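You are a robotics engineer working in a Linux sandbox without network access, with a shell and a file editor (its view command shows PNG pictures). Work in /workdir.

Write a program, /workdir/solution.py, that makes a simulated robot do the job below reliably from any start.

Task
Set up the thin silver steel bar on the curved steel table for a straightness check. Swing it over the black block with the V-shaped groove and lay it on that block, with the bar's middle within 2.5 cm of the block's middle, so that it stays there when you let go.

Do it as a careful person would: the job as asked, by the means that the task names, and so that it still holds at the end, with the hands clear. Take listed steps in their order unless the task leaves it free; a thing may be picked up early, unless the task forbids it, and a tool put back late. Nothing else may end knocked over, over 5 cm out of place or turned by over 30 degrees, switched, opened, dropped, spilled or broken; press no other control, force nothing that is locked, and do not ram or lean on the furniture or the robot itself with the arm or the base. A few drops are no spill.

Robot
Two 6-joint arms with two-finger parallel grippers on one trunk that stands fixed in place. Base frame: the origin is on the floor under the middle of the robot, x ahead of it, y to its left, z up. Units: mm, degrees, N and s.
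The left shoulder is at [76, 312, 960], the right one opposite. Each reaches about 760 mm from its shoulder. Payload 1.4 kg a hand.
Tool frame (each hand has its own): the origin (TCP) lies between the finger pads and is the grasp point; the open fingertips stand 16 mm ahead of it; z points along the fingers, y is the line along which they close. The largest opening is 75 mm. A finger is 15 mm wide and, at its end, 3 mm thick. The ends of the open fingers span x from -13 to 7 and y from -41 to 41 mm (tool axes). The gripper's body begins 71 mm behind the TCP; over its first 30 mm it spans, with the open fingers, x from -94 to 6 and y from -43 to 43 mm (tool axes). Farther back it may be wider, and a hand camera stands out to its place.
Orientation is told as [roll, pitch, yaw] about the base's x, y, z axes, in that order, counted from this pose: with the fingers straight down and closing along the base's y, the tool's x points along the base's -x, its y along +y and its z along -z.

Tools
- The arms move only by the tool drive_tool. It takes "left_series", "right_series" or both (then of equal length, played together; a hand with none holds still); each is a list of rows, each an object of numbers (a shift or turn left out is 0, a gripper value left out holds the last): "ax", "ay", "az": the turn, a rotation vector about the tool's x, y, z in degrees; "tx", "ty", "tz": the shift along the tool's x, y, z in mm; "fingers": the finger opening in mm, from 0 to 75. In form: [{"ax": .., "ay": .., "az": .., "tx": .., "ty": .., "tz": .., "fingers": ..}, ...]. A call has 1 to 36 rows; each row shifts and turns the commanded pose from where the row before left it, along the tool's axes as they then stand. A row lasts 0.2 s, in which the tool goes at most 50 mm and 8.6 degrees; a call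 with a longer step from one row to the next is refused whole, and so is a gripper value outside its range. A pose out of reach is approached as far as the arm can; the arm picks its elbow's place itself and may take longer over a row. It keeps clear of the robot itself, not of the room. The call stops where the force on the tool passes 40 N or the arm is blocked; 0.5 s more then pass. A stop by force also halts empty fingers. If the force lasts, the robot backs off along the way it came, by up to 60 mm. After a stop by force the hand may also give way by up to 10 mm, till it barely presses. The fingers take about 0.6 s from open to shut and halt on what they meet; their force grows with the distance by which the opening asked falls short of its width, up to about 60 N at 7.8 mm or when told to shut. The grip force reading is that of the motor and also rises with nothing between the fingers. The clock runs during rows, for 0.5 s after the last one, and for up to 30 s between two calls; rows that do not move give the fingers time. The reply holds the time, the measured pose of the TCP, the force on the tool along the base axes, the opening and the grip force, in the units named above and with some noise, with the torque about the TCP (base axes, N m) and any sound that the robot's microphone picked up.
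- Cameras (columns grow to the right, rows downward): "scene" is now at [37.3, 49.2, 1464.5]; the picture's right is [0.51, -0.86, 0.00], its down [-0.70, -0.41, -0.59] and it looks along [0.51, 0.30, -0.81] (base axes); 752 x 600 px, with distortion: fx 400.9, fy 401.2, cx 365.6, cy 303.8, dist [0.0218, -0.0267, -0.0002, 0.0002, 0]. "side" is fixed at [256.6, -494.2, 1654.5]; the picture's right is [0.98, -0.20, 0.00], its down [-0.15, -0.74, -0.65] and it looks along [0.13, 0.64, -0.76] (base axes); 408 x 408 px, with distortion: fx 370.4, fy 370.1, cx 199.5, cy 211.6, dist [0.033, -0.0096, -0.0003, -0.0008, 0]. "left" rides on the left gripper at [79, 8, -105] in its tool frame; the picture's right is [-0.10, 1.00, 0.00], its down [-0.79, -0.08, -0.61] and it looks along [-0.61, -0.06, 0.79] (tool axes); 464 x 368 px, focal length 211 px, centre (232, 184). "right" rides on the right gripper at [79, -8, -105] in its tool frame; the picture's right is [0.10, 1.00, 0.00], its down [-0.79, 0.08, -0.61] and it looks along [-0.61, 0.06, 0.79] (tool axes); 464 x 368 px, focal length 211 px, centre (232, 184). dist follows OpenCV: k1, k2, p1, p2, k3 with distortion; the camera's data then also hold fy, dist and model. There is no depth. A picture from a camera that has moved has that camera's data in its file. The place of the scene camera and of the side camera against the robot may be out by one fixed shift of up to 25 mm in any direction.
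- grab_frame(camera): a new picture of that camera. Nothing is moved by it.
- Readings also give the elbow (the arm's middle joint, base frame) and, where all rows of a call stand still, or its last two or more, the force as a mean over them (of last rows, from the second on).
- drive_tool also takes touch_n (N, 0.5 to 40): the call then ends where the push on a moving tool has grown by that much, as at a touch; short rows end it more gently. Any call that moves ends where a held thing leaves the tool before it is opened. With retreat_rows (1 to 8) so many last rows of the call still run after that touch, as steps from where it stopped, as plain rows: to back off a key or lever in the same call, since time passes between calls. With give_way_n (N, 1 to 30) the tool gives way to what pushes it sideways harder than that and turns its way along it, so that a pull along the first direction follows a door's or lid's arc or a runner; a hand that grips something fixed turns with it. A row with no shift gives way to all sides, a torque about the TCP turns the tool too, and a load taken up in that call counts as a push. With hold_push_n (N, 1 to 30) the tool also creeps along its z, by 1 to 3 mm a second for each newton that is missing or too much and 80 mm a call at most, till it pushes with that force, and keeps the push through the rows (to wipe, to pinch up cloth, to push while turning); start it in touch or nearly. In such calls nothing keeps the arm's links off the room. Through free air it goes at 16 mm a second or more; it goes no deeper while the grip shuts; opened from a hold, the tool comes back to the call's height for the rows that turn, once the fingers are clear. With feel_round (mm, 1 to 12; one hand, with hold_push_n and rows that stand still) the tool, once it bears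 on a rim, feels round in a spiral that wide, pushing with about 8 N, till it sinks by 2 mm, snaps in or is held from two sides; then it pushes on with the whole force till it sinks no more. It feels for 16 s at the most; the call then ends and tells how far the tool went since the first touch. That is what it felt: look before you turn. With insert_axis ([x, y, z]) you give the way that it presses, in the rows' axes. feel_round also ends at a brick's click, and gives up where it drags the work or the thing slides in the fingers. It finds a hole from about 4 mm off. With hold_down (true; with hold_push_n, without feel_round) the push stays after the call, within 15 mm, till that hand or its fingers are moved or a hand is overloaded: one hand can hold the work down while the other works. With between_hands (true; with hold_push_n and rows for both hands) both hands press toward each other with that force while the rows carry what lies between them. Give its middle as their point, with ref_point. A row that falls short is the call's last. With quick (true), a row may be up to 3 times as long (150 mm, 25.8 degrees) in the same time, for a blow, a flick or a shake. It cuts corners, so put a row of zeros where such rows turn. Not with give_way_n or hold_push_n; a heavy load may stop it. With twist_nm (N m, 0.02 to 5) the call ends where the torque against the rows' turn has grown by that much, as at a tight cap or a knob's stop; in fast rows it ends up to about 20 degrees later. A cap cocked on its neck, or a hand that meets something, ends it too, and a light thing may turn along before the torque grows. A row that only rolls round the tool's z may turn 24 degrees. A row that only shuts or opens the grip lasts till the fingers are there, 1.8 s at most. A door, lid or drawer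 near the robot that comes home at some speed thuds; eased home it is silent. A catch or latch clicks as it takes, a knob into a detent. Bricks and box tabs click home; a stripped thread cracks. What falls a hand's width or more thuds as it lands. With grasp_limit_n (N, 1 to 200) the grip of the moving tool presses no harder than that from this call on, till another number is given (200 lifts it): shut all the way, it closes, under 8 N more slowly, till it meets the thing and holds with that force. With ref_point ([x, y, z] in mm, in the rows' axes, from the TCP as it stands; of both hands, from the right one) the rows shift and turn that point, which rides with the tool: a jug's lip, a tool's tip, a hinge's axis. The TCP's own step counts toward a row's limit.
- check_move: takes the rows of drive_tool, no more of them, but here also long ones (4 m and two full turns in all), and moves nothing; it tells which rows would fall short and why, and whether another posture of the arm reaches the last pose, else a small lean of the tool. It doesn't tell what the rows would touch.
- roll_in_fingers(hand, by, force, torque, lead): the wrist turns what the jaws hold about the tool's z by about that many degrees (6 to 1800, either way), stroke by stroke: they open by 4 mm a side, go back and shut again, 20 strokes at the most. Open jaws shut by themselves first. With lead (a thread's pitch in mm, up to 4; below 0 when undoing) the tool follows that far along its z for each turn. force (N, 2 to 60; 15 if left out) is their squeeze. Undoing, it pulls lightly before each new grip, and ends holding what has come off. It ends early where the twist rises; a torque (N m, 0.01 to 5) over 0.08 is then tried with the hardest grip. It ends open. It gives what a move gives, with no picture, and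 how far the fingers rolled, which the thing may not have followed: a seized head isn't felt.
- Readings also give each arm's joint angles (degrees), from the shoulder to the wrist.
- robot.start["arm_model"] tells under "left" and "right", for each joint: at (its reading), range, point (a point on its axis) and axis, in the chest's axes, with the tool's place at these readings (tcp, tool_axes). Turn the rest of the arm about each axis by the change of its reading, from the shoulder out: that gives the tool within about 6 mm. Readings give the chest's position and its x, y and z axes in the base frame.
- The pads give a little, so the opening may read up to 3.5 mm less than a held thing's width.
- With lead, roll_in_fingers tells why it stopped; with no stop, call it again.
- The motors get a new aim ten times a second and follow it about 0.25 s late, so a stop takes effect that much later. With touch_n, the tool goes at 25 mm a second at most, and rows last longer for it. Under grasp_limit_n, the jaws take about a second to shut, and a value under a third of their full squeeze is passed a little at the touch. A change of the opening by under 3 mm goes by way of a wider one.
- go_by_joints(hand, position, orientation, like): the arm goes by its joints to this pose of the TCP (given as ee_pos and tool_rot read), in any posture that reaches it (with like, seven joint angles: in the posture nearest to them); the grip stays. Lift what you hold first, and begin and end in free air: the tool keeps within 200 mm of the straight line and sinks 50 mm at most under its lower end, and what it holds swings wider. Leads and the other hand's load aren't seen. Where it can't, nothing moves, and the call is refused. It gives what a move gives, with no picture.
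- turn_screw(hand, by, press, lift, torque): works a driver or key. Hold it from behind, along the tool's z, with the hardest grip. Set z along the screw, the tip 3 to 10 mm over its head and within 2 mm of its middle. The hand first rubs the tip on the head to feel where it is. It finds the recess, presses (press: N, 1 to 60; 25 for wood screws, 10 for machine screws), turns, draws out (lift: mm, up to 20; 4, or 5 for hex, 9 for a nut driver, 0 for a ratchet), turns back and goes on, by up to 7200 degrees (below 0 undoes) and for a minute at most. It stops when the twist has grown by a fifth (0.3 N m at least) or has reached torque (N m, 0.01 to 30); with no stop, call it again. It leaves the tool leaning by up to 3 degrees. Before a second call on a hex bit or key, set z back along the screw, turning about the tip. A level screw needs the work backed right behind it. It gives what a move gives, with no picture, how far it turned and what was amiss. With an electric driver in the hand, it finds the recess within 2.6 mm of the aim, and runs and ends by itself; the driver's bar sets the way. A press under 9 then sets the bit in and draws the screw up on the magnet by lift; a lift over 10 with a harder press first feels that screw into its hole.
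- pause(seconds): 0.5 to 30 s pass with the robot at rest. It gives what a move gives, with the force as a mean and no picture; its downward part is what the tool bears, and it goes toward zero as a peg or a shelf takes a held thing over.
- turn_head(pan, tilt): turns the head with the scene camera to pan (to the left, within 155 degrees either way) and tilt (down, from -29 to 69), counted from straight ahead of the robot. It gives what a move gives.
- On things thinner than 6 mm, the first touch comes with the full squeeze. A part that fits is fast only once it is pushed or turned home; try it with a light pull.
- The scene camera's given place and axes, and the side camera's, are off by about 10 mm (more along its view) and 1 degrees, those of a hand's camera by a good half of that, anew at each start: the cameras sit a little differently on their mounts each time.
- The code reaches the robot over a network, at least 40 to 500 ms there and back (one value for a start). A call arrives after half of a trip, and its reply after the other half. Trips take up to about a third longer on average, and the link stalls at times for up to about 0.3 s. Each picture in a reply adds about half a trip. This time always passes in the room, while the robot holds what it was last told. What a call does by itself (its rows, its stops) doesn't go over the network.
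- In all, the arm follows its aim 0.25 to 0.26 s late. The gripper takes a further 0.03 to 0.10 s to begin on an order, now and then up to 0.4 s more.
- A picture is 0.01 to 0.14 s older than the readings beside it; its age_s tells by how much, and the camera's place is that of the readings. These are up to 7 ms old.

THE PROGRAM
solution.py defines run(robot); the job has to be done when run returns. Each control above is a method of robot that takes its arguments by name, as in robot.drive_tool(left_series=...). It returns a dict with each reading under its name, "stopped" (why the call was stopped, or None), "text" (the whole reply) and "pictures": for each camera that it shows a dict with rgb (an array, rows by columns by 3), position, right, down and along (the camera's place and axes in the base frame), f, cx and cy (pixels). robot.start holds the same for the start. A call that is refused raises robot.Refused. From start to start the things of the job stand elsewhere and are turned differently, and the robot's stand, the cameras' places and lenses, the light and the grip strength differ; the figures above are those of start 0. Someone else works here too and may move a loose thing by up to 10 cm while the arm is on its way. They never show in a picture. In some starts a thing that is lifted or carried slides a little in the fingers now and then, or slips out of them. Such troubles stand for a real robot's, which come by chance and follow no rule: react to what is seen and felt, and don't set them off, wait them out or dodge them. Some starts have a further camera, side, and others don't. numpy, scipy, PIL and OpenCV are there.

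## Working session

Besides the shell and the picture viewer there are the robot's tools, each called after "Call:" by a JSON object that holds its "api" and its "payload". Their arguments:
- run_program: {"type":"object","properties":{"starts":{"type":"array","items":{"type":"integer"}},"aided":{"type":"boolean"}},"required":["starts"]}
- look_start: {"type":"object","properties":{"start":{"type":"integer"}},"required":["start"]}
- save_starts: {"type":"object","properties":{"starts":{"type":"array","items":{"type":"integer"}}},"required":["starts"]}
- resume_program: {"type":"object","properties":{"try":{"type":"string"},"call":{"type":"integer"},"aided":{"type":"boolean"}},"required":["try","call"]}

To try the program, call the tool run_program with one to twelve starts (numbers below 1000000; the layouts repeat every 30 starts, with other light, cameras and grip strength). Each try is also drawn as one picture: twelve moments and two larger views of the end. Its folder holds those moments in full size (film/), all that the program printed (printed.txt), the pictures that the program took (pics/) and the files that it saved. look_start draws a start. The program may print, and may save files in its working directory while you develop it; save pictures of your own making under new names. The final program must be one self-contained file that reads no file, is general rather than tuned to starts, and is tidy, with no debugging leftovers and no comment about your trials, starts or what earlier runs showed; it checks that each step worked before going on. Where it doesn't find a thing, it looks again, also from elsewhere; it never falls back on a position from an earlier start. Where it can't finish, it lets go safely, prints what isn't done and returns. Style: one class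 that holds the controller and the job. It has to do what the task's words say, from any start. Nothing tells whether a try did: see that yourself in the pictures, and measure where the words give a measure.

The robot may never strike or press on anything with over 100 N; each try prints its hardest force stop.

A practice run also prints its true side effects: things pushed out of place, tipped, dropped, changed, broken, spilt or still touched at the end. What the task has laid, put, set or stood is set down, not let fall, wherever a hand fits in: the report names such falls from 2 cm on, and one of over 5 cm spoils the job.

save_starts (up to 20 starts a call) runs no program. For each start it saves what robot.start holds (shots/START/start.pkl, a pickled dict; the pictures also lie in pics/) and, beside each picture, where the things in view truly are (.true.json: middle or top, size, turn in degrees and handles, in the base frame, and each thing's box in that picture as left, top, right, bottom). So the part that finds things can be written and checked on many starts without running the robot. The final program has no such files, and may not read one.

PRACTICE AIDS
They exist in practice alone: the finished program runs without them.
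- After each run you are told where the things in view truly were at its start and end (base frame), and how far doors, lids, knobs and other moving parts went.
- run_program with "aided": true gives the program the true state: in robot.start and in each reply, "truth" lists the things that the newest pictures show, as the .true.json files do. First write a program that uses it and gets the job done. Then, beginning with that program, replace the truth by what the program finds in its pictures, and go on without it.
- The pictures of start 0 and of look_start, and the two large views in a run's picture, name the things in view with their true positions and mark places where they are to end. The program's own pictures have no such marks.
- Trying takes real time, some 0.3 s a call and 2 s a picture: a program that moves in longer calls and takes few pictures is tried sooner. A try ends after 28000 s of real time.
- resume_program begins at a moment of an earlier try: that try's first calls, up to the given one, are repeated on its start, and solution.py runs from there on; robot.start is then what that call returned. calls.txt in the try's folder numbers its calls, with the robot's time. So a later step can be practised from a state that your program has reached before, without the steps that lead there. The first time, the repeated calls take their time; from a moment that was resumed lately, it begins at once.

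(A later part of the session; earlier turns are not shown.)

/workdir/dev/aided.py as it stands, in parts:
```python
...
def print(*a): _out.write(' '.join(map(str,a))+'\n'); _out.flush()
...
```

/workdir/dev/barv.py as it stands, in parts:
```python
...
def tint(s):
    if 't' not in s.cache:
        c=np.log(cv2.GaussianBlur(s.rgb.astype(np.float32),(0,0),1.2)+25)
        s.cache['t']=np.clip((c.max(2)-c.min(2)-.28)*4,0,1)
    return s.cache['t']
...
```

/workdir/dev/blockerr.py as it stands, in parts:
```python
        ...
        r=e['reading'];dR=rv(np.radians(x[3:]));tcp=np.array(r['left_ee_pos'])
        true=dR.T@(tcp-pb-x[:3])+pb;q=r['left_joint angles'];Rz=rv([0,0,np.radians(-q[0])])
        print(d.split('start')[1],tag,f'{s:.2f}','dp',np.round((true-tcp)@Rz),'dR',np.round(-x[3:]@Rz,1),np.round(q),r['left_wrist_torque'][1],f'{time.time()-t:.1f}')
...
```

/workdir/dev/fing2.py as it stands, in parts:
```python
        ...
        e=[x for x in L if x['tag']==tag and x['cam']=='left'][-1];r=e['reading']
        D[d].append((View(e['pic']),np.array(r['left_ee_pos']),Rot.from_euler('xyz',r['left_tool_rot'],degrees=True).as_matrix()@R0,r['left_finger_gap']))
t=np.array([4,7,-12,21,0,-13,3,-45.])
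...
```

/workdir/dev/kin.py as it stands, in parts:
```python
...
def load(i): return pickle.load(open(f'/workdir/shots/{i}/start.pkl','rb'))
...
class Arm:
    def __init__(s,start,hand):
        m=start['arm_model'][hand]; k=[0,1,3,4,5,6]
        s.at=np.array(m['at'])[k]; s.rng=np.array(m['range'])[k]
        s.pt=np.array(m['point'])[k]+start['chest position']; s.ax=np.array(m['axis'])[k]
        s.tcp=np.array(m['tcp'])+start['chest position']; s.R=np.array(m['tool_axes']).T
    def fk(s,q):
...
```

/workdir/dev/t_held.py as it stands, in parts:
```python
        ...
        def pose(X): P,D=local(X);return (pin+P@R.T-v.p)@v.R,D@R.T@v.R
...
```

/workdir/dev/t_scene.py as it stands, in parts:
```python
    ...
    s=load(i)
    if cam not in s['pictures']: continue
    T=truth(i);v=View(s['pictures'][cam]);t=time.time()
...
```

```bash
cd /workdir && cat > dev/core.py <<'E'
"""Lays the steel bar in the groove of the vee block, with the left arm.

Both things are found by matching their outlines in the pictures: roughly with the scene camera,
then closely with the hand camera, which steers every approach. Lengths are in mm, angles in degrees.
"""
from collections import namedtuple
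from functools import partial
from itertools import product
from types import SimpleNamespace

import cv2
import numpy as np
from scipy.spatial.transform import Rotation

Pose = namedtuple("Pose", "point frame score", defaults=[0.0])

UP = np.array([0.0, 0.0, 1.0])
TOOL_DOWN = np.diag([-1.0, 1.0, -1.0])
PINCH = np.array([0.0, 0.0, 8.0])  # where the bar sits between the pads, in tool axes
TABLE = Pose(np.array([520.0, 200.0, 945.0]), np.eye(3))  # middle of the area that is searched
BAR_HEIGHT = 8.0  # of its axis over the table
SEAT_HEIGHT = 35.0  # of the bar's axis over the table when it lies in the groove
SOCKET_BIAS = 4.0  # the socket end is the heavy one, so it is laid a little nearer to the block
ALLOWED_OFFSET = 20.0
BAR_SEEN, BLOCK_SEEN = 0.42, 0.42  # least match scores
BLURS = (8, 5, 3, 2, 1.4, 1)
ATTEMPTS = 10

# How far a pose may be missed: along, across, up, roll, pitch, yaw.
LOOSE = (2, 2, 0.5, 10, 6, 6)
AT_BAR = (0.5, 0.5, 0.5, 5, 1, 1)
AT_BLOCK = (2, 0.5, 0.5, 12, 3, 2)


def unit(vectors):
    return vectors / (np.linalg.norm(vectors, axis=-1, keepdims=True) + 1e-9)


def turn(vector):
    return cv2.Rodrigues(np.radians(np.asarray(vector, float)))[0]


def turn_vector(matrix):
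    return Rotation.from_matrix(matrix).as_rotvec(degrees=True)


def frame_along(direction):
    """Axes with x along the direction and y level."""
    ahead, left = unit(direction), unit(np.cross(UP, direction))
    return np.column_stack([ahead, left, np.cross(ahead, left)])


def level_frame(direction):
    return frame_along(direction * [1, 1, 0])


def leaning_tool(direction, lean):
    """Tool axes that straddle a bar of this direction, the fingers leaning forward along it."""
    return frame_along(direction) @ turn([0, -lean, 0]) @ TOOL_DOWN


def soft(value, scale):
    return value / (np.abs(value) + scale)


def block_edges():
    """Points on the block's edges, with the normals of the upright face and the other face there."""
    edges = []
    for x, y in product((-1, 1), repeat=2):
        end = (x, 0, 0)
        edges += [((30 * x, 0, 0), (30 * x, 45 * y, 0), end, -UP, 4),
                  ((30 * x, 45 * y, 48), (30 * x, 35 * y, 48), end, UP, 2),
                  ((30 * x, 35 * y, 48), (30 * x, 3 * y, 30), end, (0, -0.49 * y, 0.87), 5),
                  ((30 * x, 45 * y, 0), (30 * x, 45 * y, 15), end, (0, y, 0), 2),
                  ((30 * x, 45 * y, 26), (30 * x, 45 * y, 48), end, (0, y, 0), 3),
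                  ((0, 45 * y, 48), (30 * x, 45 * y, 48), (0, y, 0), UP, 4),
                  ((0, 45 * y, 0), (30 * x, 45 * y, 0), (0, y, 0), -UP, 3)]
    rows = [(np.add(a, np.subtract(b, a) * (k + 0.5) / count) - SEAT_HEIGHT * UP, upright, other)
            for a, b, upright, other, count in edges for k in range(count)]
    return np.float32(rows).transpose(1, 0, 2)


def finger_edges(gap):
    """Points and directions of the fingers' outline as the hand camera sees it, in tool axes."""
    lines = [((4.8, 2.5, 15), (6, 6.8, -13)), ((6, 6.8, -13), (6, 21.3, -48)), ((4.8, 0.6, 16), (4.8, 1.8, 16)),
             ((3.9, 0, 15), (-8, 0, 14.6)), ((-8, 0, 14.6), (-43.7, 0, -40))]
    rows = []
    for line, side in product(lines, (-1, 1)):
        a, b = (np.array(line) + [0, gap / 2, 0]) * [1, side, 1]
        rows += [(a + (b - a) * (k + 0.5) / 6, b - a) for k in range(6)]
    return np.float32(rows).transpose(1, 0, 2)


class Job:
    def __init__(self, robot):
        self.robot = robot
        self.reading = robot.start
        self.random = np.random.default_rng(0)
        self.edges = block_edges()

        model = robot.start["arm_model"]["left"]
        chest = np.array(robot.start["chest position"])
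        self.joints = [k for k, (low, high) in enumerate(model["range"]) if high > low]
        self.rest_angles, limits, pivots, self.axes = (
            np.array(model[key], float)[self.joints] for key in ("at", "range", "point", "axis"))
        self.pivots = pivots + chest
        self.rest = Pose(np.array(model["tcp"]) + chest, np.array(model["tool_axes"]).T)
        # The margins keep the elbow well bent and the wrist off its end stop.
        self.low = limits[:, 0] + [8, 8, 38, 6, 10, 8]
        self.high = limits[:, 1] - [8, 8, 15, 13, 10, 8]

        self.camera_shift = None  # of the hand camera from its given place, in tool axes
        self.arm_tilt = np.zeros(3)  # true tool axes against the read ones, in the arm's plane
        self.block = None  # x runs along the groove, the origin is the bar's seat
        self.bar = None  # x points to the socket end
        self.held = None  # the bar in tool axes, from the pinch
        self.set_down = None  # where the hand took the bar from
        self.missed = []  # grasp points that gave no hold

    # ---- Pictures ----

    def view(self, camera="left"):
        """Takes a picture and prepares the maps that the matching needs."""
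        picture = self.robot.grab_frame(camera=camera)["pictures"][camera]
        view = SimpleNamespace(
            focal=picture["f"], centre=np.float32([picture["cx"], picture["cy"]]) - 0.5,
            point=np.array(picture["position"]),
            frame=np.column_stack([picture["right"], picture["down"], picture["along"]]))
        rgb = picture["rgb"].astype(np.float32)
        if "dist" in picture:
            lens = np.array([[view.focal, 0, view.centre[0]], [0, view.focal, view.centre[1]], [0, 0, 1]])
            rgb = cv2.undistort(rgb, lens, np.array(picture["dist"]))
        shade = np.log(rgb.mean(2) + 12)
        view.shade = {blur: cv2.GaussianBlur(shade, (0, 0), 0.6 * blur) for blur in BLURS}
        view.slope = {}
        for blur in BLURS:
            smooth = cv2.GaussianBlur(shade, (0, 0), blur) * (0.31 * blur)
            view.slope[blur] = np.dstack([cv2.Sobel(smooth, -1, 1, 0), cv2.Sobel(smooth, -1, 0, 1)])
        colour = np.log(cv2.GaussianBlur(rgb, (0, 0), 1.2) + 25)
        view.tint = np.clip(4 * (np.ptp(colour, axis=2) - 0.28), 0, 1)
        detail = soft((view.slope[1] ** 2).sum(2), 0.01)
        view.clutter = np.maximum(cv2.GaussianBlur(detail, (0, 0), 1.5), view.tint)
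        if camera == "left":
            self.correct_hand_view(view)
        return view

    def correct_hand_view(self, view):
        """Places the hand camera by the fingertips in its picture and by the arm's known tilt."""
        pinch, tool, _ = self.hand()
        tilt = self.tilt_at(pinch)
        view.point, view.frame = pinch + tilt @ (view.point - pinch), tilt @ view.frame
        if self.camera_shift is None:
            nominal = Pose(pinch - tool @ PINCH, tool)
            fingers = self.fit(view, self.finger_score, nominal, (8, 5, 8, 0, 0, 0), 3, count=3000)
            if fingers.score < 0.4:
                return
            self.camera_shift = (nominal.point - fingers.point) @ tool
        view.point = view.point + tool @ self.camera_shift

    @staticmethod
    def pixels(view, points):
        return view.focal * points[..., :2] / np.maximum(points[..., 2:], 10) + view.centre

    @staticmethod
    def sample(image, pixels):
        return cv2.remap(image, pixels.astype(np.float32), None, cv2.INTER_LINEAR)

    def edge(self, view, pixels, normal, blur):
        """The strength of the picture's slope at these pixels, and its cosine to the normal."""
        slope = self.sample(view.slope[blur], pixels)
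        strength = np.hypot(slope[..., 0], slope[..., 1]) + 1e-6
        return strength, (slope[..., 0] * normal[..., 0] + slope[..., 1] * normal[..., 1]) / strength

    # ---- Match scores, for many poses at once, given in the camera's axes ----

    def finger_score(self, view, point, frame, blur):
        places, directions = (part @ frame[0].T for part in finger_edges(self.gap()))
        places = places + point[:, None]
        normal = unit(np.cross(places, directions)[..., :2])
        strength, cosine = self.edge(view, self.pixels(view, places), normal, blur)
        return (cosine ** 4 * soft(strength, 0.15)).mean(1)

    def block_score(self, view, point, frame, blur):
        """Visible edges must show; the upright faces must be the darker side of theirs."""
        places, upright, other = self.edges
        to_camera = frame.transpose(0, 2, 1)
        eye = -(point[:, None] @ frame) - places
        sees_upright, sees_other = (eye * upright).sum(2) > 0, (eye * other).sum(2) > 0
        corner = other[:, 2] == 0
        seen = np.where(corner, sees_upright ^ sees_other, sees_upright | sees_other)
        dark = sees_upright | corner
        places = places @ to_camera + point[:, None]
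        line = np.cross(places, np.cross(upright, other) @ to_camera)
        outward = np.sign((np.where(sees_upright[..., None], other, upright) @ to_camera * line).sum(2))
        strength, cosine = self.edge(view, self.pixels(view, places), unit(line[..., :2]), blur)
        match = np.where(dark, (outward * cosine) ** 3 * soft(strength, 0.15),
                         0.7 * np.abs(cosine) ** 3 * soft(strength, 0.06))
        return (match * seen).sum(1) / np.maximum(seen.sum(1), 1)

    def bar_score(self, view, point, frame, blur, plain=0.0, hidden_row=np.inf):
        """The bar is an uncoloured rod with a bright streak, a square end and a socket.

        plain weighs how bare its surroundings must be; from hidden_row on the fingers cover its sides.
        """
        stations = np.float32(np.r_[np.linspace(-72, 72, 24), -96, -87, 87, 96])
        radius = np.float32(np.interp(stations, [42, 51], [5.4, 9]))[:, None]
        ahead = frame[:, None, :, 0]
        side = unit(np.cross(point[:, None], ahead))
        facing = np.cross(side, ahead)
        axis = point[:, None] + stations[:, None] * ahead
        across = unit(side[..., :2])
        lengthwise = across[..., ::-1] * np.float32([1, -1])

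        def surface(sideways, outward):
            return self.pixels(view, axis + radius * (sideways * side + outward * facing))

        def side_edge(pixels):
            strength, cosine = self.edge(view, pixels, across, blur)
            return np.square(cosine * cosine) * soft(strength, 0.08)

        def cross_edge(pixels):
            strength, cosine = self.edge(view, pixels, lengthwise, blur)
            return (cosine * cosine * soft(strength, 0.1)).mean(1)

        def spot(station, outward, sideways=(0,)):
            offset = np.float32(sideways)[:, None] * side + station * ahead + outward * facing
            return self.pixels(view, point[:, None] + offset)

        shade = partial(self.sample, view.shade[blur])
        margin = across * (1 + 2 * blur)
        top = surface(0, 1)
        outline = (side_edge(surface(1, 0)) + side_edge(surface(-1, 0))) / 2
        halo = np.minimum(side_edge(surface(1.5, 0) + margin), side_edge(surface(-1.5, 0) - margin))
        core = np.max([shade(surface(sideways, 0.9)) for sideways in (-0.35, 0, 0.35)], 0)
        flanks = shade(surface(0.8, 0.5)), shade(surface(-0.8, 0.5))
        streak = soft(core - 0.7 * np.maximum(*flanks) - 0.3 * np.minimum(*flanks), 0.2)
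        streak[:, :2] = np.maximum(streak, outline)[:, :2]
        rod = 0.55 * outline + 0.45 * streak
        body = np.where(top[..., 1] > hidden_row, 0.2 + 0.3 * streak, rod - 0.3 * halo)
        body = (body - self.sample(view.tint, top))[:, :24]
        nearness = 1 / np.maximum(axis[:, :24, 2], 20)

        ends = soft(shade(spot(62, 8)) - shade(spot(75, 13)), 0.4)[:, 0] - 2 * cross_edge(top[:, 3:18])
        for station, size in (-75, 5), (-62, 5), (75, 8):
            ends += cross_edge(spot(station, size, (-size / 2, 0, size / 2)))
        for station, size in (-75, 5), (75, 8):
            face_seen = station * ((point[:, None] * ahead).sum(2)[:, 0] + station) < 0
            ends += 0.5 * face_seen * cross_edge(spot(station, -size, (-size / 2, 0, size / 2)))

        score = (0.75 * (body * nearness).sum(1) / nearness.sum(1) + 0.25 * body.reshape(-1, 6, 4).mean(2).min(1)
                 + 0.1 * ends - 0.5 * np.maximum(rod[:, 24:], 0).mean(1))
        if plain:
            left, right = (self.pixels(view, axis[:, ::2] + 24 * k * side) + 3 * k * across for k in (1, -1))
            clutter = self.sample(view.clutter, left) + self.sample(view.clutter, right)
            score -= 0.3 * plain * (clutter + soft((shade(left) - shade(right)) ** 2, 0.25)).mean(1)
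        return score

    # ---- Finding things ----

    def fit(self, view, score, guess, spread, first_blur, count=12000, trials=None):
        """The pose that scores best within about twice the spread (x, y, z, roll, pitch, yaw) of the guess."""
        spread = np.array(spread, float)

        def place(offsets):
            turns = Rotation.from_euler("xyz", offsets[:, 3:], degrees=True).as_matrix()
            return guess.point + offsets[:, :3] @ guess.frame.T, guess.frame @ turns

        def rate(offsets, blur):
            point, frame = place(offsets)
            match = score(view, np.float32((point - view.point) @ view.frame), np.float32(view.frame.T @ frame), blur)
            return match - 0.01 * ((offsets / (spread + 1e-6)) ** 2).sum(1)

        if trials is None:
            trials = self.random.uniform(-2, 2, (count, 6)) * spread
        blurs = [blur for blur in BLURS if blur <= first_blur] + [1] * 4
        for blur, keep, reach in zip(blurs, np.geomspace(300, 12, len(blurs)), np.geomspace(0.9, 0.1, len(blurs))):
            scores = np.concatenate([rate(part, blur) for part in np.array_split(trials, len(trials) // 4000 + 1)])
            best = trials[np.argsort(-scores)[:int(keep)]]
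            parent, one, another = best[self.random.integers(len(best), size=(3, 600 + 12 * len(best)))]
            jitter = self.random.normal(size=parent.shape) * np.minimum(spread, reach * (1 + blur))
            jitter[::2] = 0.3 * jitter[::2] + 0.5 * (one - another)[::2]
            trials = np.vstack([best, parent + jitter])
        point, frame = place(best[:1])
        return Pose(point[0], frame[0], scores.max())

    def streak_trials(self, view, middle, spread, count=20000):
        """Bar poses, as offsets from the middle, laid along the bright streaks of the picture."""
        ridges, angles = [], []
        for blur in (2, 5):
            xx, yy, xy = (cv2.Sobel(view.shade[blur], -1, *order) * 0.09 * blur ** 2
                          for order in ((2, 0), (0, 2), (1, 1)))
            uneven = np.hypot((xx - yy) / 2, xy)
            ridges.append(np.minimum(uneven - (xx + yy) / 2, 2 * uneven) * (1 - view.tint))
            angles.append(np.arctan2(2 * xy, xx - yy) / 2)
        pixels = np.indices(view.tint.shape)[::-1].reshape(2, -1).T
        angle = np.where(ridges[0] > ridges[1], *angles).ravel()

        def on_plane(pixels, height):
            rays = np.c_[(pixels - view.centre) / view.focal, np.ones(len(pixels))] @ view.frame.T
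            reach = (middle[2] + height - view.point[2]) / np.minimum(rays[:, 2], -1e-3)
            return view.point + rays * reach[:, None] - middle

        inside = (np.abs(on_plane(pixels, 0))[:, :2] < 2 * np.array(spread[:2]) + 40).all(1)
        weight = np.clip(np.maximum(*ridges).ravel() - 0.01, 0, 0.12).astype(float) ** 2 * inside + 1e-12
        chosen = self.random.choice(len(weight), count, p=weight / weight.sum())
        height, pitch = self.random.uniform(-2, 2, (2, count)) * [[spread[2]], [spread[4]]]
        point = on_plane(pixels[chosen], height)
        further = on_plane(pixels[chosen] + np.c_[np.cos(angle[chosen]), np.sin(angle[chosen])], height)
        ahead = unit(further - point) * self.random.choice([-1, 1], (count, 1))
        point += ahead * self.random.uniform(-65, 65, (count, 1))
        return np.c_[point, np.zeros(count), pitch, np.degrees(np.arctan2(ahead[:, 1], ahead[:, 0]))]

    def search_bar(self, view, middle, spread, plain):
        """The bar anywhere around the middle, turned any way, or None."""
        bar = self.fit(view, partial(self.bar_score, plain=plain), Pose(middle, np.eye(3)), spread, 1.4,
                       trials=self.streak_trials(view, middle, spread))
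        return bar if bar.score > BAR_SEEN else None

    def see_block(self, view, guess, wide):
        """Looks for the block near the guess, then, if wide, all around it; keeps what it finds."""
        block = self.fit(view, self.block_score, guess, (15, 15, 15, 5, 5, 6), 5)
        if wide and block.score < BLOCK_SEEN + 0.1:
            around = self.fit(view, self.block_score, guess, (75, 75, 18, 4, 4, 50), 8, count=60000)
            block = max(block, around, key=lambda pose: pose.score)
        if block.score < BLOCK_SEEN:
            return False
        self.block = block
        return True

    def see_held_bar(self, view, slide):
        """Measures anew how the bar sits in the fingers."""
        pinch, tool, _ = self.hand()
        tips = self.pixels(view, (pinch + tool @ [5, 0, 8] - view.point) @ view.frame)
        bar = self.fit(view, partial(self.bar_score, hidden_row=tips[1] - 3), self.carried(),
                       (slide, 1.5, 3, 0, 5, 0.8), 2)
        if bar.score > BAR_SEEN:
            self.hold(bar)

    def overviews(self):
        """Pictures of the whole table, from ever other places."""
        pan, tilt = self.robot.start["head pan, tilt"]
        yield self.view("scene")
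        if "side" in self.robot.start["pictures"]:
            yield self.view("side")
        if self.held is None:
            self.park()
        for swing, nod in (0, -8), (-25, 0), (25, 0):
            self.reading = self.robot.turn_head(pan=pan + swing, tilt=tilt + nod)
            view = self.view("scene")
            self.reading = self.robot.turn_head(pan=pan, tilt=tilt)
            yield view

    def find_block(self):
        """Finds the block from afar and measures it with the hand camera."""
        seat = TABLE._replace(point=TABLE.point + SEAT_HEIGHT * UP)
        for view in self.overviews():
            guess = self.fit(view, self.block_score, seat, (130, 240, 15, 0, 0, 50), 3, count=70000)
            if guess.score > BLOCK_SEEN:
                self.look_at(guess.point)
                if self.see_block(self.view(), guess, wide=True):
                    self.learn_tilt()
                    return True
        return False

    def learn_tilt(self):
        """The block stands level, so the tilt at which it is seen is the error of the arm's readings."""
        pinch = self.hand().point
        righting = turn(np.degrees(np.cross(self.block.frame[:, 2], UP)))
        self.arm_tilt = turn_vector(righting @ self.tilt_at(pinch)) @ self.arm_plane(pinch)
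        self.block = Pose(pinch + righting @ (self.block.point - pinch), righting @ self.block.frame)

    def bar_places(self):
        """Where to look for the bar, the likeliest place first."""
        table = TABLE.point + BAR_HEIGHT * UP
        if self.bar is not None:
            yield self.bar.point
        for view in self.overviews():
            bar = self.search_bar(view, table, (140, 240, 15, 0, 0, 400), plain=1)
            if bar is not None:
                yield bar.point
        for step in (0, 0, 0), (-100, 120, 0), (-100, -120, 0):
            yield self.block.point + step
        for step in (0, 0, 0), (-40, 200, 0):
            yield table + step

    def find_bar(self):
        """Finds the bar with the hand camera, on the table or else resting on the block."""
        for place in self.bar_places():
            place = np.r_[place[:2], self.block.point[2] - SEAT_HEIGHT + BAR_HEIGHT]
            self.look_at(place)
            view = self.view()
            bars = [self.search_bar(view, place, (100, 100, 15, 0, 3, 400), plain=0.5)]
            if np.linalg.norm(place - self.block.point) < 200:
                self.see_block(view, self.block, wide=False)
                if self.set_down is not None:
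                    bars.append(self.search_bar(view, self.block.point, (45, 45, 12, 0, 12, 400), plain=0.2))
            if any(bars):
                self.bar = max(filter(None, bars), key=lambda pose: pose.score)
                return True
        return False

    # ---- The arm ----

    def gap(self):
        return self.reading["left_finger_gap"]

    def angles(self):
        return np.array(self.reading["left_joint angles"])[self.joints]

    def arm_plane(self, point):
        return level_frame(point - self.pivots[0])

    def tilt_at(self, point):
        return turn(self.arm_plane(point) @ self.arm_tilt)

    def read_hand(self):
        tool = Rotation.from_euler("xyz", self.reading["left_tool_rot"], degrees=True).as_matrix() @ TOOL_DOWN
        return Pose(np.array(self.reading["left_ee_pos"]) + tool @ PINCH, tool)

    def hand(self):
        """The pinch point, and the tool's axes put right by the arm's tilt."""
        pinch, tool, _ = self.read_hand()
        return Pose(pinch, self.tilt_at(pinch) @ tool)

    def forward(self, angles):
        """The pinch point and tool axes at these joint angles, and each joint's pivot and axis."""
        frame, shift, pivots, axes = np.eye(3), np.zeros(3), [], []
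        for pivot, axis, change in zip(self.pivots, self.axes, angles - self.rest_angles):
            pivots.append(frame @ pivot + shift)
            axes.append(frame @ axis)
            frame = frame @ turn(axis * change)
            shift = pivots[-1] - frame @ pivot
        tool = frame @ self.rest.frame
        return frame @ self.rest.point + shift + tool @ PINCH, tool, np.array(pivots), np.array(axes)

    def solve(self, point, tool, slack, angles=None):
        """Joint angles that come nearest to a read pose, and the squared miss in units of the slack."""
        heading = level_frame(np.cross(tool[:, 1], UP))
        if angles is None:
            outward = self.arm_plane(point)
            ahead = heading[:, 0] @ outward
            bearing, yaw = np.degrees(np.arctan2([outward[1, 0], ahead[1]], [outward[0, 0], ahead[0]]))
            angles = np.array([-bearing, 30, 70, 60, 90, yaw])
        angles = np.clip(angles, self.low, self.high)
        for _ in range(40):
            pinch, frame, pivots, axes = self.forward(angles)
            miss = np.r_[(point - pinch) @ heading, turn_vector(tool @ frame.T) @ heading] / slack
            effect = np.hstack([np.radians(np.cross(axes, pinch - pivots)) @ heading, axes @ heading]) / slack
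            for _ in range(4):
                step = np.linalg.solve(effect @ effect.T + 0.002 * np.eye(6), effect @ miss)
                stuck = ((angles <= self.low) & (step < 0)) | ((angles >= self.high) & (step > 0))
                if not stuck.any():
                    break
                effect[stuck] = 0
            if np.abs(step).max() < 0.05:
                break
            angles = np.clip(angles + step * min(1, 12 / np.abs(step).max()), self.low, self.high)
        return angles, miss @ miss

    def drive(self, rows, **options):
        """Plays the rows and tells whether they ran to their end."""
        for first in range(0, len(rows), 36):
            self.reading = self.robot.drive_tool(left_series=rows[first:first + 36], **options)
            if self.held is not None and self.gap() < 4:
                self.bar, self.held = self.carried(), None
                return False
            if self.reading["stopped"]:
                return False
        return True

    def path(self, goal, pace):
        """Rows that take the pinch straight to where it is at the goal's joint angles."""
        begin, (pinch, tool, _) = self.angles(), self.read_hand()
        origin, way = pinch, self.forward(goal)[0] - pinch
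        count = int(max(np.linalg.norm(way) / pace, np.abs(goal - begin).max() / 5, 1)) + 1
        rows = []
        for share in np.arange(1, count + 1) / count:
            angles = begin + share * (goal - begin)
            angles, _ = self.solve(origin + share * way, self.forward(angles)[1], (0.3, 0.3, 0.3, 5, 5, 2), angles)
            next_pinch, next_tool = self.forward(angles)[:2]
            shift = (next_pinch - pinch - (next_tool - tool) @ PINCH) @ tool
            twist = turn_vector(tool.T @ next_tool)
            parts = int(max(np.linalg.norm(shift) / 45, np.linalg.norm(twist) / 8)) + 1
            for part in range(parts):
                values = np.r_[shift @ turn(twist * part / parts), twist] / parts
                rows.append(dict(zip(("tx", "ty", "tz", "ax", "ay", "az"), values.tolist())))
            pinch, tool = next_pinch, next_tool
        return rows

    def move(self, point, tool, slack=LOOSE, pace=20, tolerance=12):
        """Brings the pinch to the point, making up for sag; False if it was stopped or lost the bar."""
        tool = self.tilt_at(point).T @ tool
        holding = self.held is not None
        for _ in range(3):
            goal = min((self.solve(point, tool, slack, start) for start in (self.angles(), None)),
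                       key=lambda solution: round(solution[1]))[0]
            arrived = self.drive(self.path(goal, pace) + [{}] * 3)
            if holding and self.held is None:
                return False
            if arrived and np.linalg.norm(self.forward(goal)[0] - self.hand().point) < tolerance:
                break
            if goal[3] > max(self.angles()[3] + 4, 65):
                self.high[3] = max(self.angles()[3] - 2, 65)
        return arrived

    def press(self, depth):
        """Sinks gently until something bears the hand; False if nothing does within the depth."""
        lowest = self.hand().point[2] - depth
        while True:
            pinch, tool, _ = self.hand()
            if pinch[2] < lowest or not self.drive([{}] * 8, hold_push_n=2, insert_axis=(-tool[2]).tolist()):
                return False
            if pinch[2] - self.hand().point[2] < 3:
                return True

    def set_fingers(self, opening):
        self.drive([{"fingers": opening}])

    def rise(self, height=60):
        """Lifts the hand straight up to this height over the bar's seat, if it is lower."""
        pinch, tool, _ = self.hand()
        seat = TABLE.point[2] + SEAT_HEIGHT if self.block is None else self.block.point[2]
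        lack = seat + height - pinch[2]
        return lack < 10 or self.move(pinch + lack * UP, tool, (1, 1, 0.5, 10, 4, 3), pace=15, tolerance=15)

    def look_at(self, point, swing=0):
        """Holds the hand camera over the point, looking outward from the robot."""
        self.rise()
        if self.held is None and self.gap() < 70:
            self.set_fingers(75)
        ahead = turn(swing * UP) @ self.arm_plane(point)[:, 0]
        self.move(point - 70 * ahead + 115 * UP, leaning_tool(ahead, 22), (8, 4, 1, 10, 6, 6), tolerance=30)

    def park(self):
        self.rise()
        point = self.rest.point + 50 * UP
        self.move(point, leaning_tool(self.arm_plane(point)[:, 0], 20), tolerance=30)

    # ---- The job ----

    def hold(self, bar):
        pinch, tool, _ = self.hand()
        ahead = unit(bar.frame[:, 0] @ tool * [1, 0, 1])
        self.held = Pose((bar.point - pinch) @ tool * [1, 0, 1],
                         np.column_stack([ahead, [0, 1, 0], np.cross(ahead, [0, 1, 0])]))

    def carried(self):
        pinch, tool, _ = self.hand()
        return Pose(pinch + tool @ self.held.point, tool @ self.held.frame)

    def intrusion(self, pinch, tool, opening):
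        """How deep the fingers, the gripper's body or the hand camera would reach into the block."""
        half = opening / 2
        parts = [(79, 8, -113, 27)] + [(x, side * y, z, size) for side in (-1, 1) for x, y, z, size in (
            (-2, half + 2, 0, 9), (-6, half + 4, -22, 13), (-12, half + 12, -55, 20), (-15, 35, -90, 24))]
        parts = np.array(parts, float)
        x, y, z = np.abs((pinch + parts[:, :3] @ tool.T - self.block.point) @ self.block.frame + SEAT_HEIGHT * UP).T
        outside = np.maximum([x - 30, y - 45, z - np.interp(y, [3, 35], [30, 48])], 0)
        return max((parts[:, 3] - np.linalg.norm(outside, axis=0)).max(), 0)

    def strain(self, point, tool, slack):
        return self.solve(point, self.tilt_at(point).T @ tool, slack)[1]

    def plan_grasp(self):
        """The way, lean, place and opening at which the bar is best taken and then laid, or None."""
        plans = []
        groove = level_frame(self.block.frame[:, 0])[:, 0]
        for way, lean, station in product((1, -1), (10, 18, 25, 30, 34, 38), (6, -6, 18, -18, 30, -30)):
            point, tool = self.bar.point + station * self.bar.frame[:, 0], self.grasp_tool(way, lean)
            cost = ((lean - 25) / (9 if lean > 25 else 15)) ** 2 + ((station - 6) / 16) ** 2
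            cost += sum(20 for missed in self.missed if np.linalg.norm(point - missed) < 15)
            crowding, opening = min((self.intrusion(point, tool, opening) ** 2 / 4 + (42 - opening) / 6, opening)
                                    for opening in (42, 28))
            plans.append((cost + crowding, way, lean, station, opening, point, tool))
        best, least = None, np.inf
        for cost, way, lean, station, opening, point, tool in sorted(plans, key=lambda plan: plan[0]):
            if cost > least:
                break
            strain = self.strain(point, tool, AT_BAR)
            cost += strain + min(self.strain(self.block.point + (station + SOCKET_BIAS * -1) * way * ahead + 15 * UP,
                                             leaning_tool(ahead, lean), AT_BLOCK) for ahead in (groove, -groove))
            if strain < 100 and cost < least:
                best, least = (way, lean, station, opening), cost
        return best

    def is_raised(self):
        """Whether the bar rests on the block rather than on the table."""
        offset = self.bar.point - self.block.point
        return np.linalg.norm(offset) < 110 and offset[2] > BAR_HEIGHT - SEAT_HEIGHT + 12

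    def grasp_tool(self, way, lean):
        return leaning_tool(way * self.bar.frame[:, 0] * [1, 1, self.is_raised()], lean)

    def follow_bar(self):
        """Measures the bar anew from close by; False if it is no longer where it was."""
        before = self.bar._replace(frame=frame_along(self.bar.frame[:, 0] * [1, 1, self.is_raised()]))
        bar = self.fit(self.view(), self.bar_score, before, (16, 9, 9, 0, 3, 4), 2, count=20000)
        if bar.score < BAR_SEEN:
            return False
        self.bar = bar
        return np.linalg.norm(bar.point - before.point) < 35

    def pick(self, way, lean, station, opening):
        """Closes in on the bar, looking at it after each step, takes it and lifts it."""
        def grasp_point():
            return self.bar.point + station * self.bar.frame[:, 0]

        self.set_fingers(opening)
        for back, up in (30, 75), (15, 42), (0, 24), (0, 22), (0, 22):
            tool = self.grasp_tool(way, lean)
            point = grasp_point() + level_frame(way * self.bar.frame[:, 0]) @ [-back, 0, up]
            if not self.move(point, tool, LOOSE if back else AT_BAR) or not self.follow_bar():
                return False
            along, across, _ = (grasp_point() - self.hand().point) @ frame_along(self.bar.frame[:, 0])
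            if not back and abs(along) < 9 and abs(across) < opening / 9:
                break
        if self.is_raised():
            down = self.move(grasp_point() - 2 * UP, tool, AT_BAR, pace=6, tolerance=5)
        else:
            down = self.press(60)
            if down and abs(self.hand().frame[2, 1]) > 0.1:
                self.set_fingers(20)
                down = self.press(20)
        if down:
            self.set_fingers(0)
        if not down or not 6 < self.gap() < 14:
            self.missed.append(grasp_point())
            self.set_fingers(opening)
            return False
        self.set_down = self.hand()
        self.hold(self.bar._replace(point=self.set_down.point + self.bar.frame[:, 0] * (
            (self.bar.point - self.set_down.point) @ self.bar.frame[:, 0])))
        self.see_held_bar(self.view(), slide=10)
        self.rise()
        return self.held is not None

    def lay_pose(self, way, back, up):
        """The hand's pose that has the held bar along the groove, back and up from its seat."""
        groove = self.block.frame[:, 0] * np.sign(self.block.frame[:, 0] @ way)
        ahead = self.held.frame[:, 0]
        socket_way = -np.sign(ahead[0])
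        tool = leaning_tool(groove, np.degrees(np.arcsin(socket_way * ahead[2])))
        return self.block.point - (back + socket_way * SOCKET_BIAS) * groove + up * UP - tool @ self.held.point, tool

    def lay_error(self):
        """The held bar's place against its seat: toward the socket, across and up."""
        bar = self.carried()
        seat = frame_along(self.block.frame[:, 0] * np.sign(self.block.frame[:, 0] @ bar.frame[:, 0]))
        return (bar.point - self.block.point) @ seat + [SOCKET_BIAS, 0, 0]

    def follow_block(self):
        """Measures the block and the held bar anew; False if the block is no longer where it was."""
        before, view = self.block.point, self.view()
        self.see_held_bar(view, slide=8)
        return self.see_block(view, self.block, wide=False) and np.linalg.norm(self.block.point - before) < 35

    def seat_bar(self):
        """Swings the bar over the block and lowers it into the groove; True once it rests there."""
        groove = self.block.frame[:, 0]
        way = min((groove, -groove), key=lambda way: self.strain(*self.lay_pose(way, 0, 15), AT_BLOCK)
                  + 0.3 * way @ self.hand().frame[:, 0])
        for back, up in (30, 60), (0, 28), (0, 22), (0, 22):
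            if not self.move(*self.lay_pose(way, back, up), AT_BLOCK) or not self.follow_block():
                return False
            along, across, _ = self.lay_error()
            if not back and abs(along) < 5 and abs(across) < 4:
                break
        if not self.press(50) or not self.follow_block():
            return False
        return (np.abs(self.lay_error()) < [10, 10, 15]).all()

    def let_go(self):
        self.bar, self.held = self.carried(), None
        self.set_fingers(26)
        self.rise()

    def lay(self):
        """Lays the held bar on the block; True if it was let go there."""
        for _ in range(5):
            if self.seat_bar():
                self.let_go()
                return True
            if self.held is None or not self.rise():
                break
            if not self.see_block(self.view(), self.block, wide=False) and not self.find_block():
                break
            if self.held is None:
                break
        self.put_back()
        return False

    def put_back(self):
        """Sets a bar that is still held down where it came from."""
        pinch, tool, _ = self.set_down
        for up in (75, 20):
            if self.held is not None and self.rise():
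                self.move(pinch + up * UP, tool, AT_BAR)
        if self.held is not None:
            self.press(60)
        if self.held is not None:
            self.let_go()

    def bar_is_laid(self):
        """Whether the bar is seen lying in the groove, near enough to the block's middle."""
        for swing in (0, 35):
            self.look_at(self.block.point - 25 * UP, swing)
            view = self.view()
            if not self.see_block(view, self.block, wide=True):
                continue
            bar = max((self.fit(view, self.bar_score, self.block._replace(frame=self.block.frame @ turn(yaw * UP)),
                                (25, 1.5, 2, 0, 1.5, 1), 2, count=4000) for yaw in (0, 180)),
                      key=lambda pose: pose.score)
            if bar.score > BAR_SEEN and np.linalg.norm(bar.point - self.block.point) < ALLOWED_OFFSET:
                return True
        return False

    def work(self):
        """Does the job; returns what kept it from that, or None."""
        if not self.find_block():
            return "the block was not found"
        for _ in range(ATTEMPTS):
            if not self.find_bar():
                return "the bar was not found"
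            if self.set_down is not None and self.is_raised() and self.bar_is_laid():
                return None
            plan = self.plan_grasp()
            if plan is None:
                return "the bar is out of reach"
            if self.pick(*plan) and self.lay() and self.bar_is_laid():
                return None
        return "it could not be taken and laid in %d attempts" % ATTEMPTS

    def run(self):
        try:
            trouble = self.work()
        except self.robot.Refused as refusal:
            trouble = "the robot refused a call: %s" % refusal
        try:
            if self.held is not None:
                self.put_back()
            self.park()
        except self.robot.Refused as refusal:
            print("The hand is not parked: %s" % refusal)
        print("The bar lies on the block." if trouble is None else "The bar is not laid on the block: %s." % trouble)


def run(robot):
    Job(robot).run()
E
cat > dev/off.py <<'E'
import sys,time,glob,pickle; sys.path.insert(0,'/workdir/dev')
import numpy as np,cv2
from core import *
from kin import load,truth
np.set_printoptions(precision=0,suppress=True,linewidth=200)
class Fake:
    def __init__(s,start): s.start=start
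    def grab_frame(s,camera): return {'pictures':{camera:s.pic}}
def job(i):
    f=Fake(load(i%30));return Job(f),f
def runs(): 
    for d in sorted(glob.glob('runs/00[45]_*'),key=lambda x:int(x.split('start')[1])): yield int(d.split('start')[1]),pickle.load(open(d+'/log.pkl','rb'))
def at(j,L,tag,cam='left'):
    e=[x for x in L if x['tag']==tag and x['cam']==cam][-1];j.robot.pic=e['pic'];j.reading=e['reading'];T={t['name']:t for t in e['truth']}
    b,k=T.get('extension bar'),T.get('vee block')
    bar=b and Pose(np.array(b['centre']),turn([0,0,b['yaw']+180]));block=k and Pose(np.array(k['centre'])+11*UP,turn([0,0,k['yaw']+90]))
    return j.view(cam),bar,block
E
cat > dev/t1.py <<'E'
from off import *
for i,L in runs():
    j,f=job(i);t=time.time();o=f'{i} '
    v,bar,block=at(j,L,'start','scene')
    g=j.fit(v,j.block_score,TABLE._replace(point=TABLE.point+35*UP),(130,240,15,0,0,50),3,count=70000)
    b=j.search_bar(v,TABLE.point+8*UP,(140,240,15,0,0,400),1)
    o+=f'scene {g.score:.2f} {g.point-block.point} {b and b.score:.2f} {b.point-bar.point} t{time.time()-t:.1f}'
    v,bar,block=at(j,L,'look');o+=f' shift {j.camera_shift}'
    v,_,block=at(j,L,'back');j.see_block(v,block._replace(point=block.point+[60,-70,10],frame=block.frame@turn([0,0,30])),True)
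    if j.block is None: print(o,'NO BLOCK');continue
    o+=f' blk {j.block.score:.2f} {j.block.point-block.point}';j.learn_tilt();o+=f' tilt {j.arm_tilt}'
    v,bar,_=at(j,L,'look');t=time.time();j.bar=j.search_bar(v,bar.point+[30,30,0],(100,100,15,0,3,400),.5);F=bar.frame
    o+=f'\n   look {j.bar.score:.2f} {(j.bar.point-bar.point)@F} {np.sign(j.bar.frame[:,0]@F[:,0])} t{time.time()-t:.1f}'
    for tag in('near','hover','touch'):
        v,bar,_=at(j,L,tag);ok=j.follow_bar();o+=f' {tag} {int(ok)} {j.bar.score:.2f} {(j.bar.point-bar.point)@F}'
    v,bar,_=at(j,L,'shut');h=j.hand();j.hold(j.bar._replace(point=h.point+j.bar.frame[:,0]*((j.bar.point-h.point)@j.bar.frame[:,0])));o+=f'\n   held {j.held.point@j.held.frame}'
    for tag in('shut','lifted','over','low','seated'):
        v,bar,block=at(j,L,tag);j.see_held_bar(v,8);o+=f' | {j.held.point@j.held.frame} {np.degrees(np.arcsin(j.held.frame[2,0])):.0f}'
        if tag in('over','low','seated'):
            ok=j.see_block(v,j.block,False);F=block.frame*np.sign(block.frame[:,0]@bar.frame[:,0])*[1,1,np.sign(block.frame[:,0]@bar.frame[:,0])]
            o+=f' {j.block.score*ok:.2f} err {j.lay_error()-[SOCKET_BIAS,0,0]-(bar.point-block.point)@F}'
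    print(o.replace('. ',' ').replace('.]',']'),flush=True)
E
python dev/t1.py
```

```text
1 scene 0.64 [12. -5. -3.] 0.75 [11. -5. -3.] t3.9 shift [ 7.  0. -4.] NO BLOCK
2 scene 0.65 [-19  -4   1] 0.84 [-16  -2   2] t5.2 shift [-11  -2   5] blk 0.50 [ 5 -2  2] tilt [-1  0  0]
   look 0.67 [ 6 -3 -1] 1.0 t1.3 near 1 0.93 [14 -3 -5] hover 1 0.92 [ 8 -3 -2] touch 1 0.93 [ 6 -3  0]
   held [-2  0 -0] | [-4  0 -1] 34 | [-6  0 -0] 35 | [-4  0 -0] 33 0.50 err [-1 -0  2] | [-4  0 -1] 33 0.51 err [-0  0  1] | [-5  0 -0] 33 0.52 err [-1 -1  1]
3 scene 0.66 [10 -3 -1] 0.83 [18 -2 -7] t6.2 shift [-11   1   5] blk 0.57 [ 3 -0 -1] tilt [-0 -1  0]
   look 0.79 [11  4 -8] 1.0 t1.3 near 1 0.94 [11 -0 -7] hover 1 0.92 [ 5 -1 -1] touch 1 0.95 [ 1 -1  2]
   held [ 4  0 -0] | [ 5  0 -1] 30 | [ 5  0 -2] 30 | [ 6  0 -2] 29 0.54 err [-1 -0  0] | [ 6  0 -3] 31 0.52 err [-1  1 -2] | [ 7  0 -1] 28 0.48 err [-0  0  0]
4 scene 0.64 [25  7 -2] 0.63 [20 10 -2] t4.5 shift [ 1 -0  5] blk 0.52 [ 7 -6 10] tilt [-1  2  0]
   look 0.61 [ 2 -2  5] 1.0 t0.9 near 1 0.84 [ 2 -2  8] hover 1 0.88 [13 -2 -2] touch 1 0.85 [15 -2 -2]
   held [6 0 0] | [ 1  0 -1] 24 | [-1  0 -2] 27 | [-1  0 -2] 27 0.56 err [-1 -1  1] | [-1  0 -1] 27 0.57 err [-1  0  1] | [-1  0 -2] 27 0.51 err [-0 -0 -0]
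5 scene 0.64 [11. -7. -1.] 0.55 [ 17.   2. -13.] t3.9 shift [1. 1. 5.] NO BLOCK
6 scene 0.63 [ -3  -1 -13] 0.56 [ -4  -0 -13] t3.8 shift [-7  3  6] blk 0.57 [ 6  0 -2] tilt [-3  0  0]
   look 0.77 [ 0 -1  2] 1.0 t0.8 near 1 0.90 [ 6 -1 -1] hover 1 0.88 [ 7  2 -3] touch 1 0.90 [ 7  2 -2]
   held [-2  0 -0] | [-4  0 -2] 24 | [-3  0 -1] 22 | [-4  0 -2] 24 0.56 err [-1  2  1] | [-3  0 -4] 25 0.58 err [-0  1 -1] | [-4  0 -2] 24 0.50 err [-1  2  0]
7 scene 0.61 [-9 -4  0] 0.72 [-5 -3 -6] t3.9 shift [ 6 -7  5] blk 0.54 [ 2 -3 -1] tilt [-1  1  0]
   look 0.73 [ 0 -1 -1] 1.0 t0.8 near 1 0.87 [ 2 -2  0] hover 1 0.87 [ 7 -2 -3] touch 1 0.88 [11 -1 -7]
   held [3 0 0] | [2 0 0] 17 | [ 2  0 -2] 19 | [ 1  0 -5] 24 0.46 err [ 3  1 -4] | [ 2  0 -6] 23 0.52 err [ 3  1 -5] | [ 4  0 -7] 21 0.49 err [ 5  2 -5]
8 scene 0.62 [-11  -8   3] 0.90 [-17  -9  14] t3.9 shift [-1  2  5] blk 0.58 [ 1 -4  1] tilt [ 2 -2  0]
   look 0.89 [-2  5  5] 1.0 t0.8 near 1 0.94 [-4  2  8] hover 1 0.94 [ 5  1 -0] touch 1 0.92 [2 1 2]
   held [-4  0 -0] | [-8  0  1] 26 | [-7  0  1] 25 | [-10   0   2] 28 0.56 err [-7 -1  7] | [-10   0   1] 28 0.57 err [-8  1  7] | [-10   0   1] 28 0.51 err [-8  0  8]
9 scene 0.65 [-2  3 -1] 0.71 [-1  5 -4] t3.8 shift [5 0 3] blk 0.48 [ 5 -5  1] tilt [0 3 0]
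   look 0.73 [3 2 1] 1.0 t0.8 near 1 0.96 [5 0 1] hover 1 0.99 [ 6  0 -1] touch 1 1.01 [4 1 2]
   held [-5  0 -0] | [-6  0 -4] 21 | [-4  0  0] 16 | [-5  0 -2] 20 0.50 err [-1  0  0] | [-6  0 -3] 20 0.56 err [-1  0  0] | [-9  0 -7] 27 0.54 err [-5 -0 -5]
10 scene 0.63 [ 7 11 -9] 0.68 [ 4 14 -6] t3.9 shift [ 3 -5  4] blk 0.54 [ 3 -2  1] tilt [1 0 0]
   look 0.65 [-8  7  8] 1.0 t0.8 near 1 0.81 [-2  3  3] hover 1 0.90 [ 7  1 -6] touch 1 0.88 [ 8  1 -6]
   held [-2  0 -0] | [-1  0  4] 9 | [-3  0  2] 12 | [-2  0 -1] 15 0.51 err [ 3 -0  3] | [-1  0 -1] 14 0.50 err [4 1 2] | [-2  0  1] 12 0.47 err [ 3 -1  4]
11 scene 0.70 [  9 -16   9] 0.68 [21 -8 -3] t3.8 shift [-3 -1 -6] blk 0.58 [  0   3 -13] tilt [-0 -3  0]
   look 0.84 [ 2 -8 -2] 1.0 t0.7 near 1 0.87 [ 9 -2 -3] hover 1 0.87 [ 7  1 -2] touch 1 0.85 [10  0 -8]
   held [ 3  0 -0] | [4 0 2] 20 | [1 0 3] 23 | [-1  0  1] 26 0.56 err [-2  0  1] | [1 0 0] 26 0.60 err [ 0  1 -0] | [1 0 2] 23 0.53 err [-1 -0  2]
12 scene 0.63 [13 51  0] 0.80 [10 53  9] t3.7 shift [  3  -2 -11] blk 0.54 [  5   1 -12] tilt [-1 -1  0]
   look 0.81 [-1 -0 -5] 1.0 t1.0 near 1 0.85 [ 2 -1 -3] hover 1 0.88 [ 8 -1 -7] touch 1 0.87 [ 8  0 -8]
   held [ 3  0 -0] | [-1  0 -1] 23 | [ 2  0 -6] 25 | [ 4  0 -6] 23 0.56 err [3 0 3] | [ 1  0 -5] 27 0.58 err [-1 -0  3] | [ 3  0 -7] 25 0.50 err [ 0 -0  1]
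13 scene 0.65 [32 14 10] 0.79 [32 16 18] t6.2 shift [  6   2 -10] blk 0.49 [10 -8  9] tilt [-2  3  0]
   look 0.86 [ 1  4 15] 1.0 t1.1 near 1 0.88 [6 6 5] hover 1 0.87 [5 5 6] touch 1 0.87 [7 4 4]
   held [ 3  0 -0] | [ 1  0 -3] 21 | [ 3  0 -5] 20 | [ 4  0 -6] 20 0.47 err [-1  3 -1] | [ 5  0 -7] 20 0.50 err [ 1  2 -2] | [ 5  0 -6] 19 0.51 err [ 1  1 -2]
14 scene 0.66 [ 17 -25  -8] 0.79 [ 11 -30   0] t6.3 shift [ 1 -4 -2] blk 0.50 [ 16 -15  33] tilt [-1  7  0]
   look 0.78 [ 6 11 10] 1.0 t1.0 near 1 0.90 [ 4 10 12] hover 1 0.85 [12  8  9] touch 1 0.87 [13  9  6]
   held [6 0 0] | [-2  0 -3] 25 | [-0  0 -5] 25 | [ 0  0 -4] 24 0.55 err [-1  1 -0] | [ 1  0 -5] 24 0.56 err [-0  0 -1] | [ 1  0 -5] 24 0.56 err [ 0  1 -1]
15 scene 0.67 [  9 -10  -1] 0.56 [  3 -11   2] t5.0 shift [-4 -4  5] blk 0.53 [ 9 -4  4] tilt [-1  2  0]
   look 0.72 [ 8  2 -8] 1.0 t1.0 near 1 0.92 [11 -1 -8] hover 1 0.96 [12 -3 -9] touch 1 0.90 [ 14  -3 -10]
   held [4 0 0] | [3 0 1] 12 | [ 1  0 -2] 18 | [-0  0 -6] 24 0.50 err [-0  1 -2] | [-0  0 -7] 24 0.47 err [ 0  1 -2] | [-0  0 -7] 24 0.49 err [ 0 -0 -4]
16 scene 0.64 [-4 -4  9] 0.88 [-26 -13  38] t4.0 shift [ 4 -3  2] blk 0.55 [ 3 -5  5] tilt [ 2 -1  0]
   look 0.80 [2 6 3] 1.0 t0.8 near 1 0.93 [1 3 2] hover 1 0.88 [ 6  4 -5] touch 1 0.88 [ 9  4 -6]
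   held [ 2  0 -0] | [1 0 4] 8 | [-4  0 -1] 20 | [-3  0 -4] 21 0.59 err [ 1 -0 -2] | [-4  0 -4] 21 0.55 err [-1 -0 -0] | [-4  0 -5] 23 0.51 err [-0  0 -3]
17 scene 0.69 [  5 -11   6] 0.88 [ -1 -12  17] t3.9 shift [-5  1 -1] blk 0.52 [  5 -12   5] tilt [0 4 0]
   look 0.83 [-5  5  9] 1.0 t0.8 near 1 0.92 [0 4 6] hover 1 0.88 [10  5 -1] touch 1 0.88 [11  5 -3]
   held [4 0 0] | [-5  0 -1] 26 | [-3  0  1] 23 | [-3  0 -2] 25 0.55 err [-1  2 -0] | [-3  0 -2] 24 0.52 err [ 1  2 -1] | [-2  0 -1] 22 0.50 err [0 2 1]
18 scene 0.66 [6 0 7] 0.57 [16 11 -8] t3.9 shift [ 12  -5 -10] blk 0.57 [11 -4  2] tilt [-1  2  0]
   look 0.67 [ 3  1 -3] 1.0 t0.8 near 1 0.85 [ 7 -0 -4] hover 1 0.91 [ 16  -1 -12] touch 1 0.90 [ 16  -1 -10]
   held [ 5  0 -0] | [4 0 0] 11 | [2 0 0] 14 | [-4  0 -3] 23 0.52 err [-1  0 -1] | [-5  0 -3] 25 0.51 err [-3  1  0] | [-4  0 -2] 22 0.52 err [-3  0  2]
```

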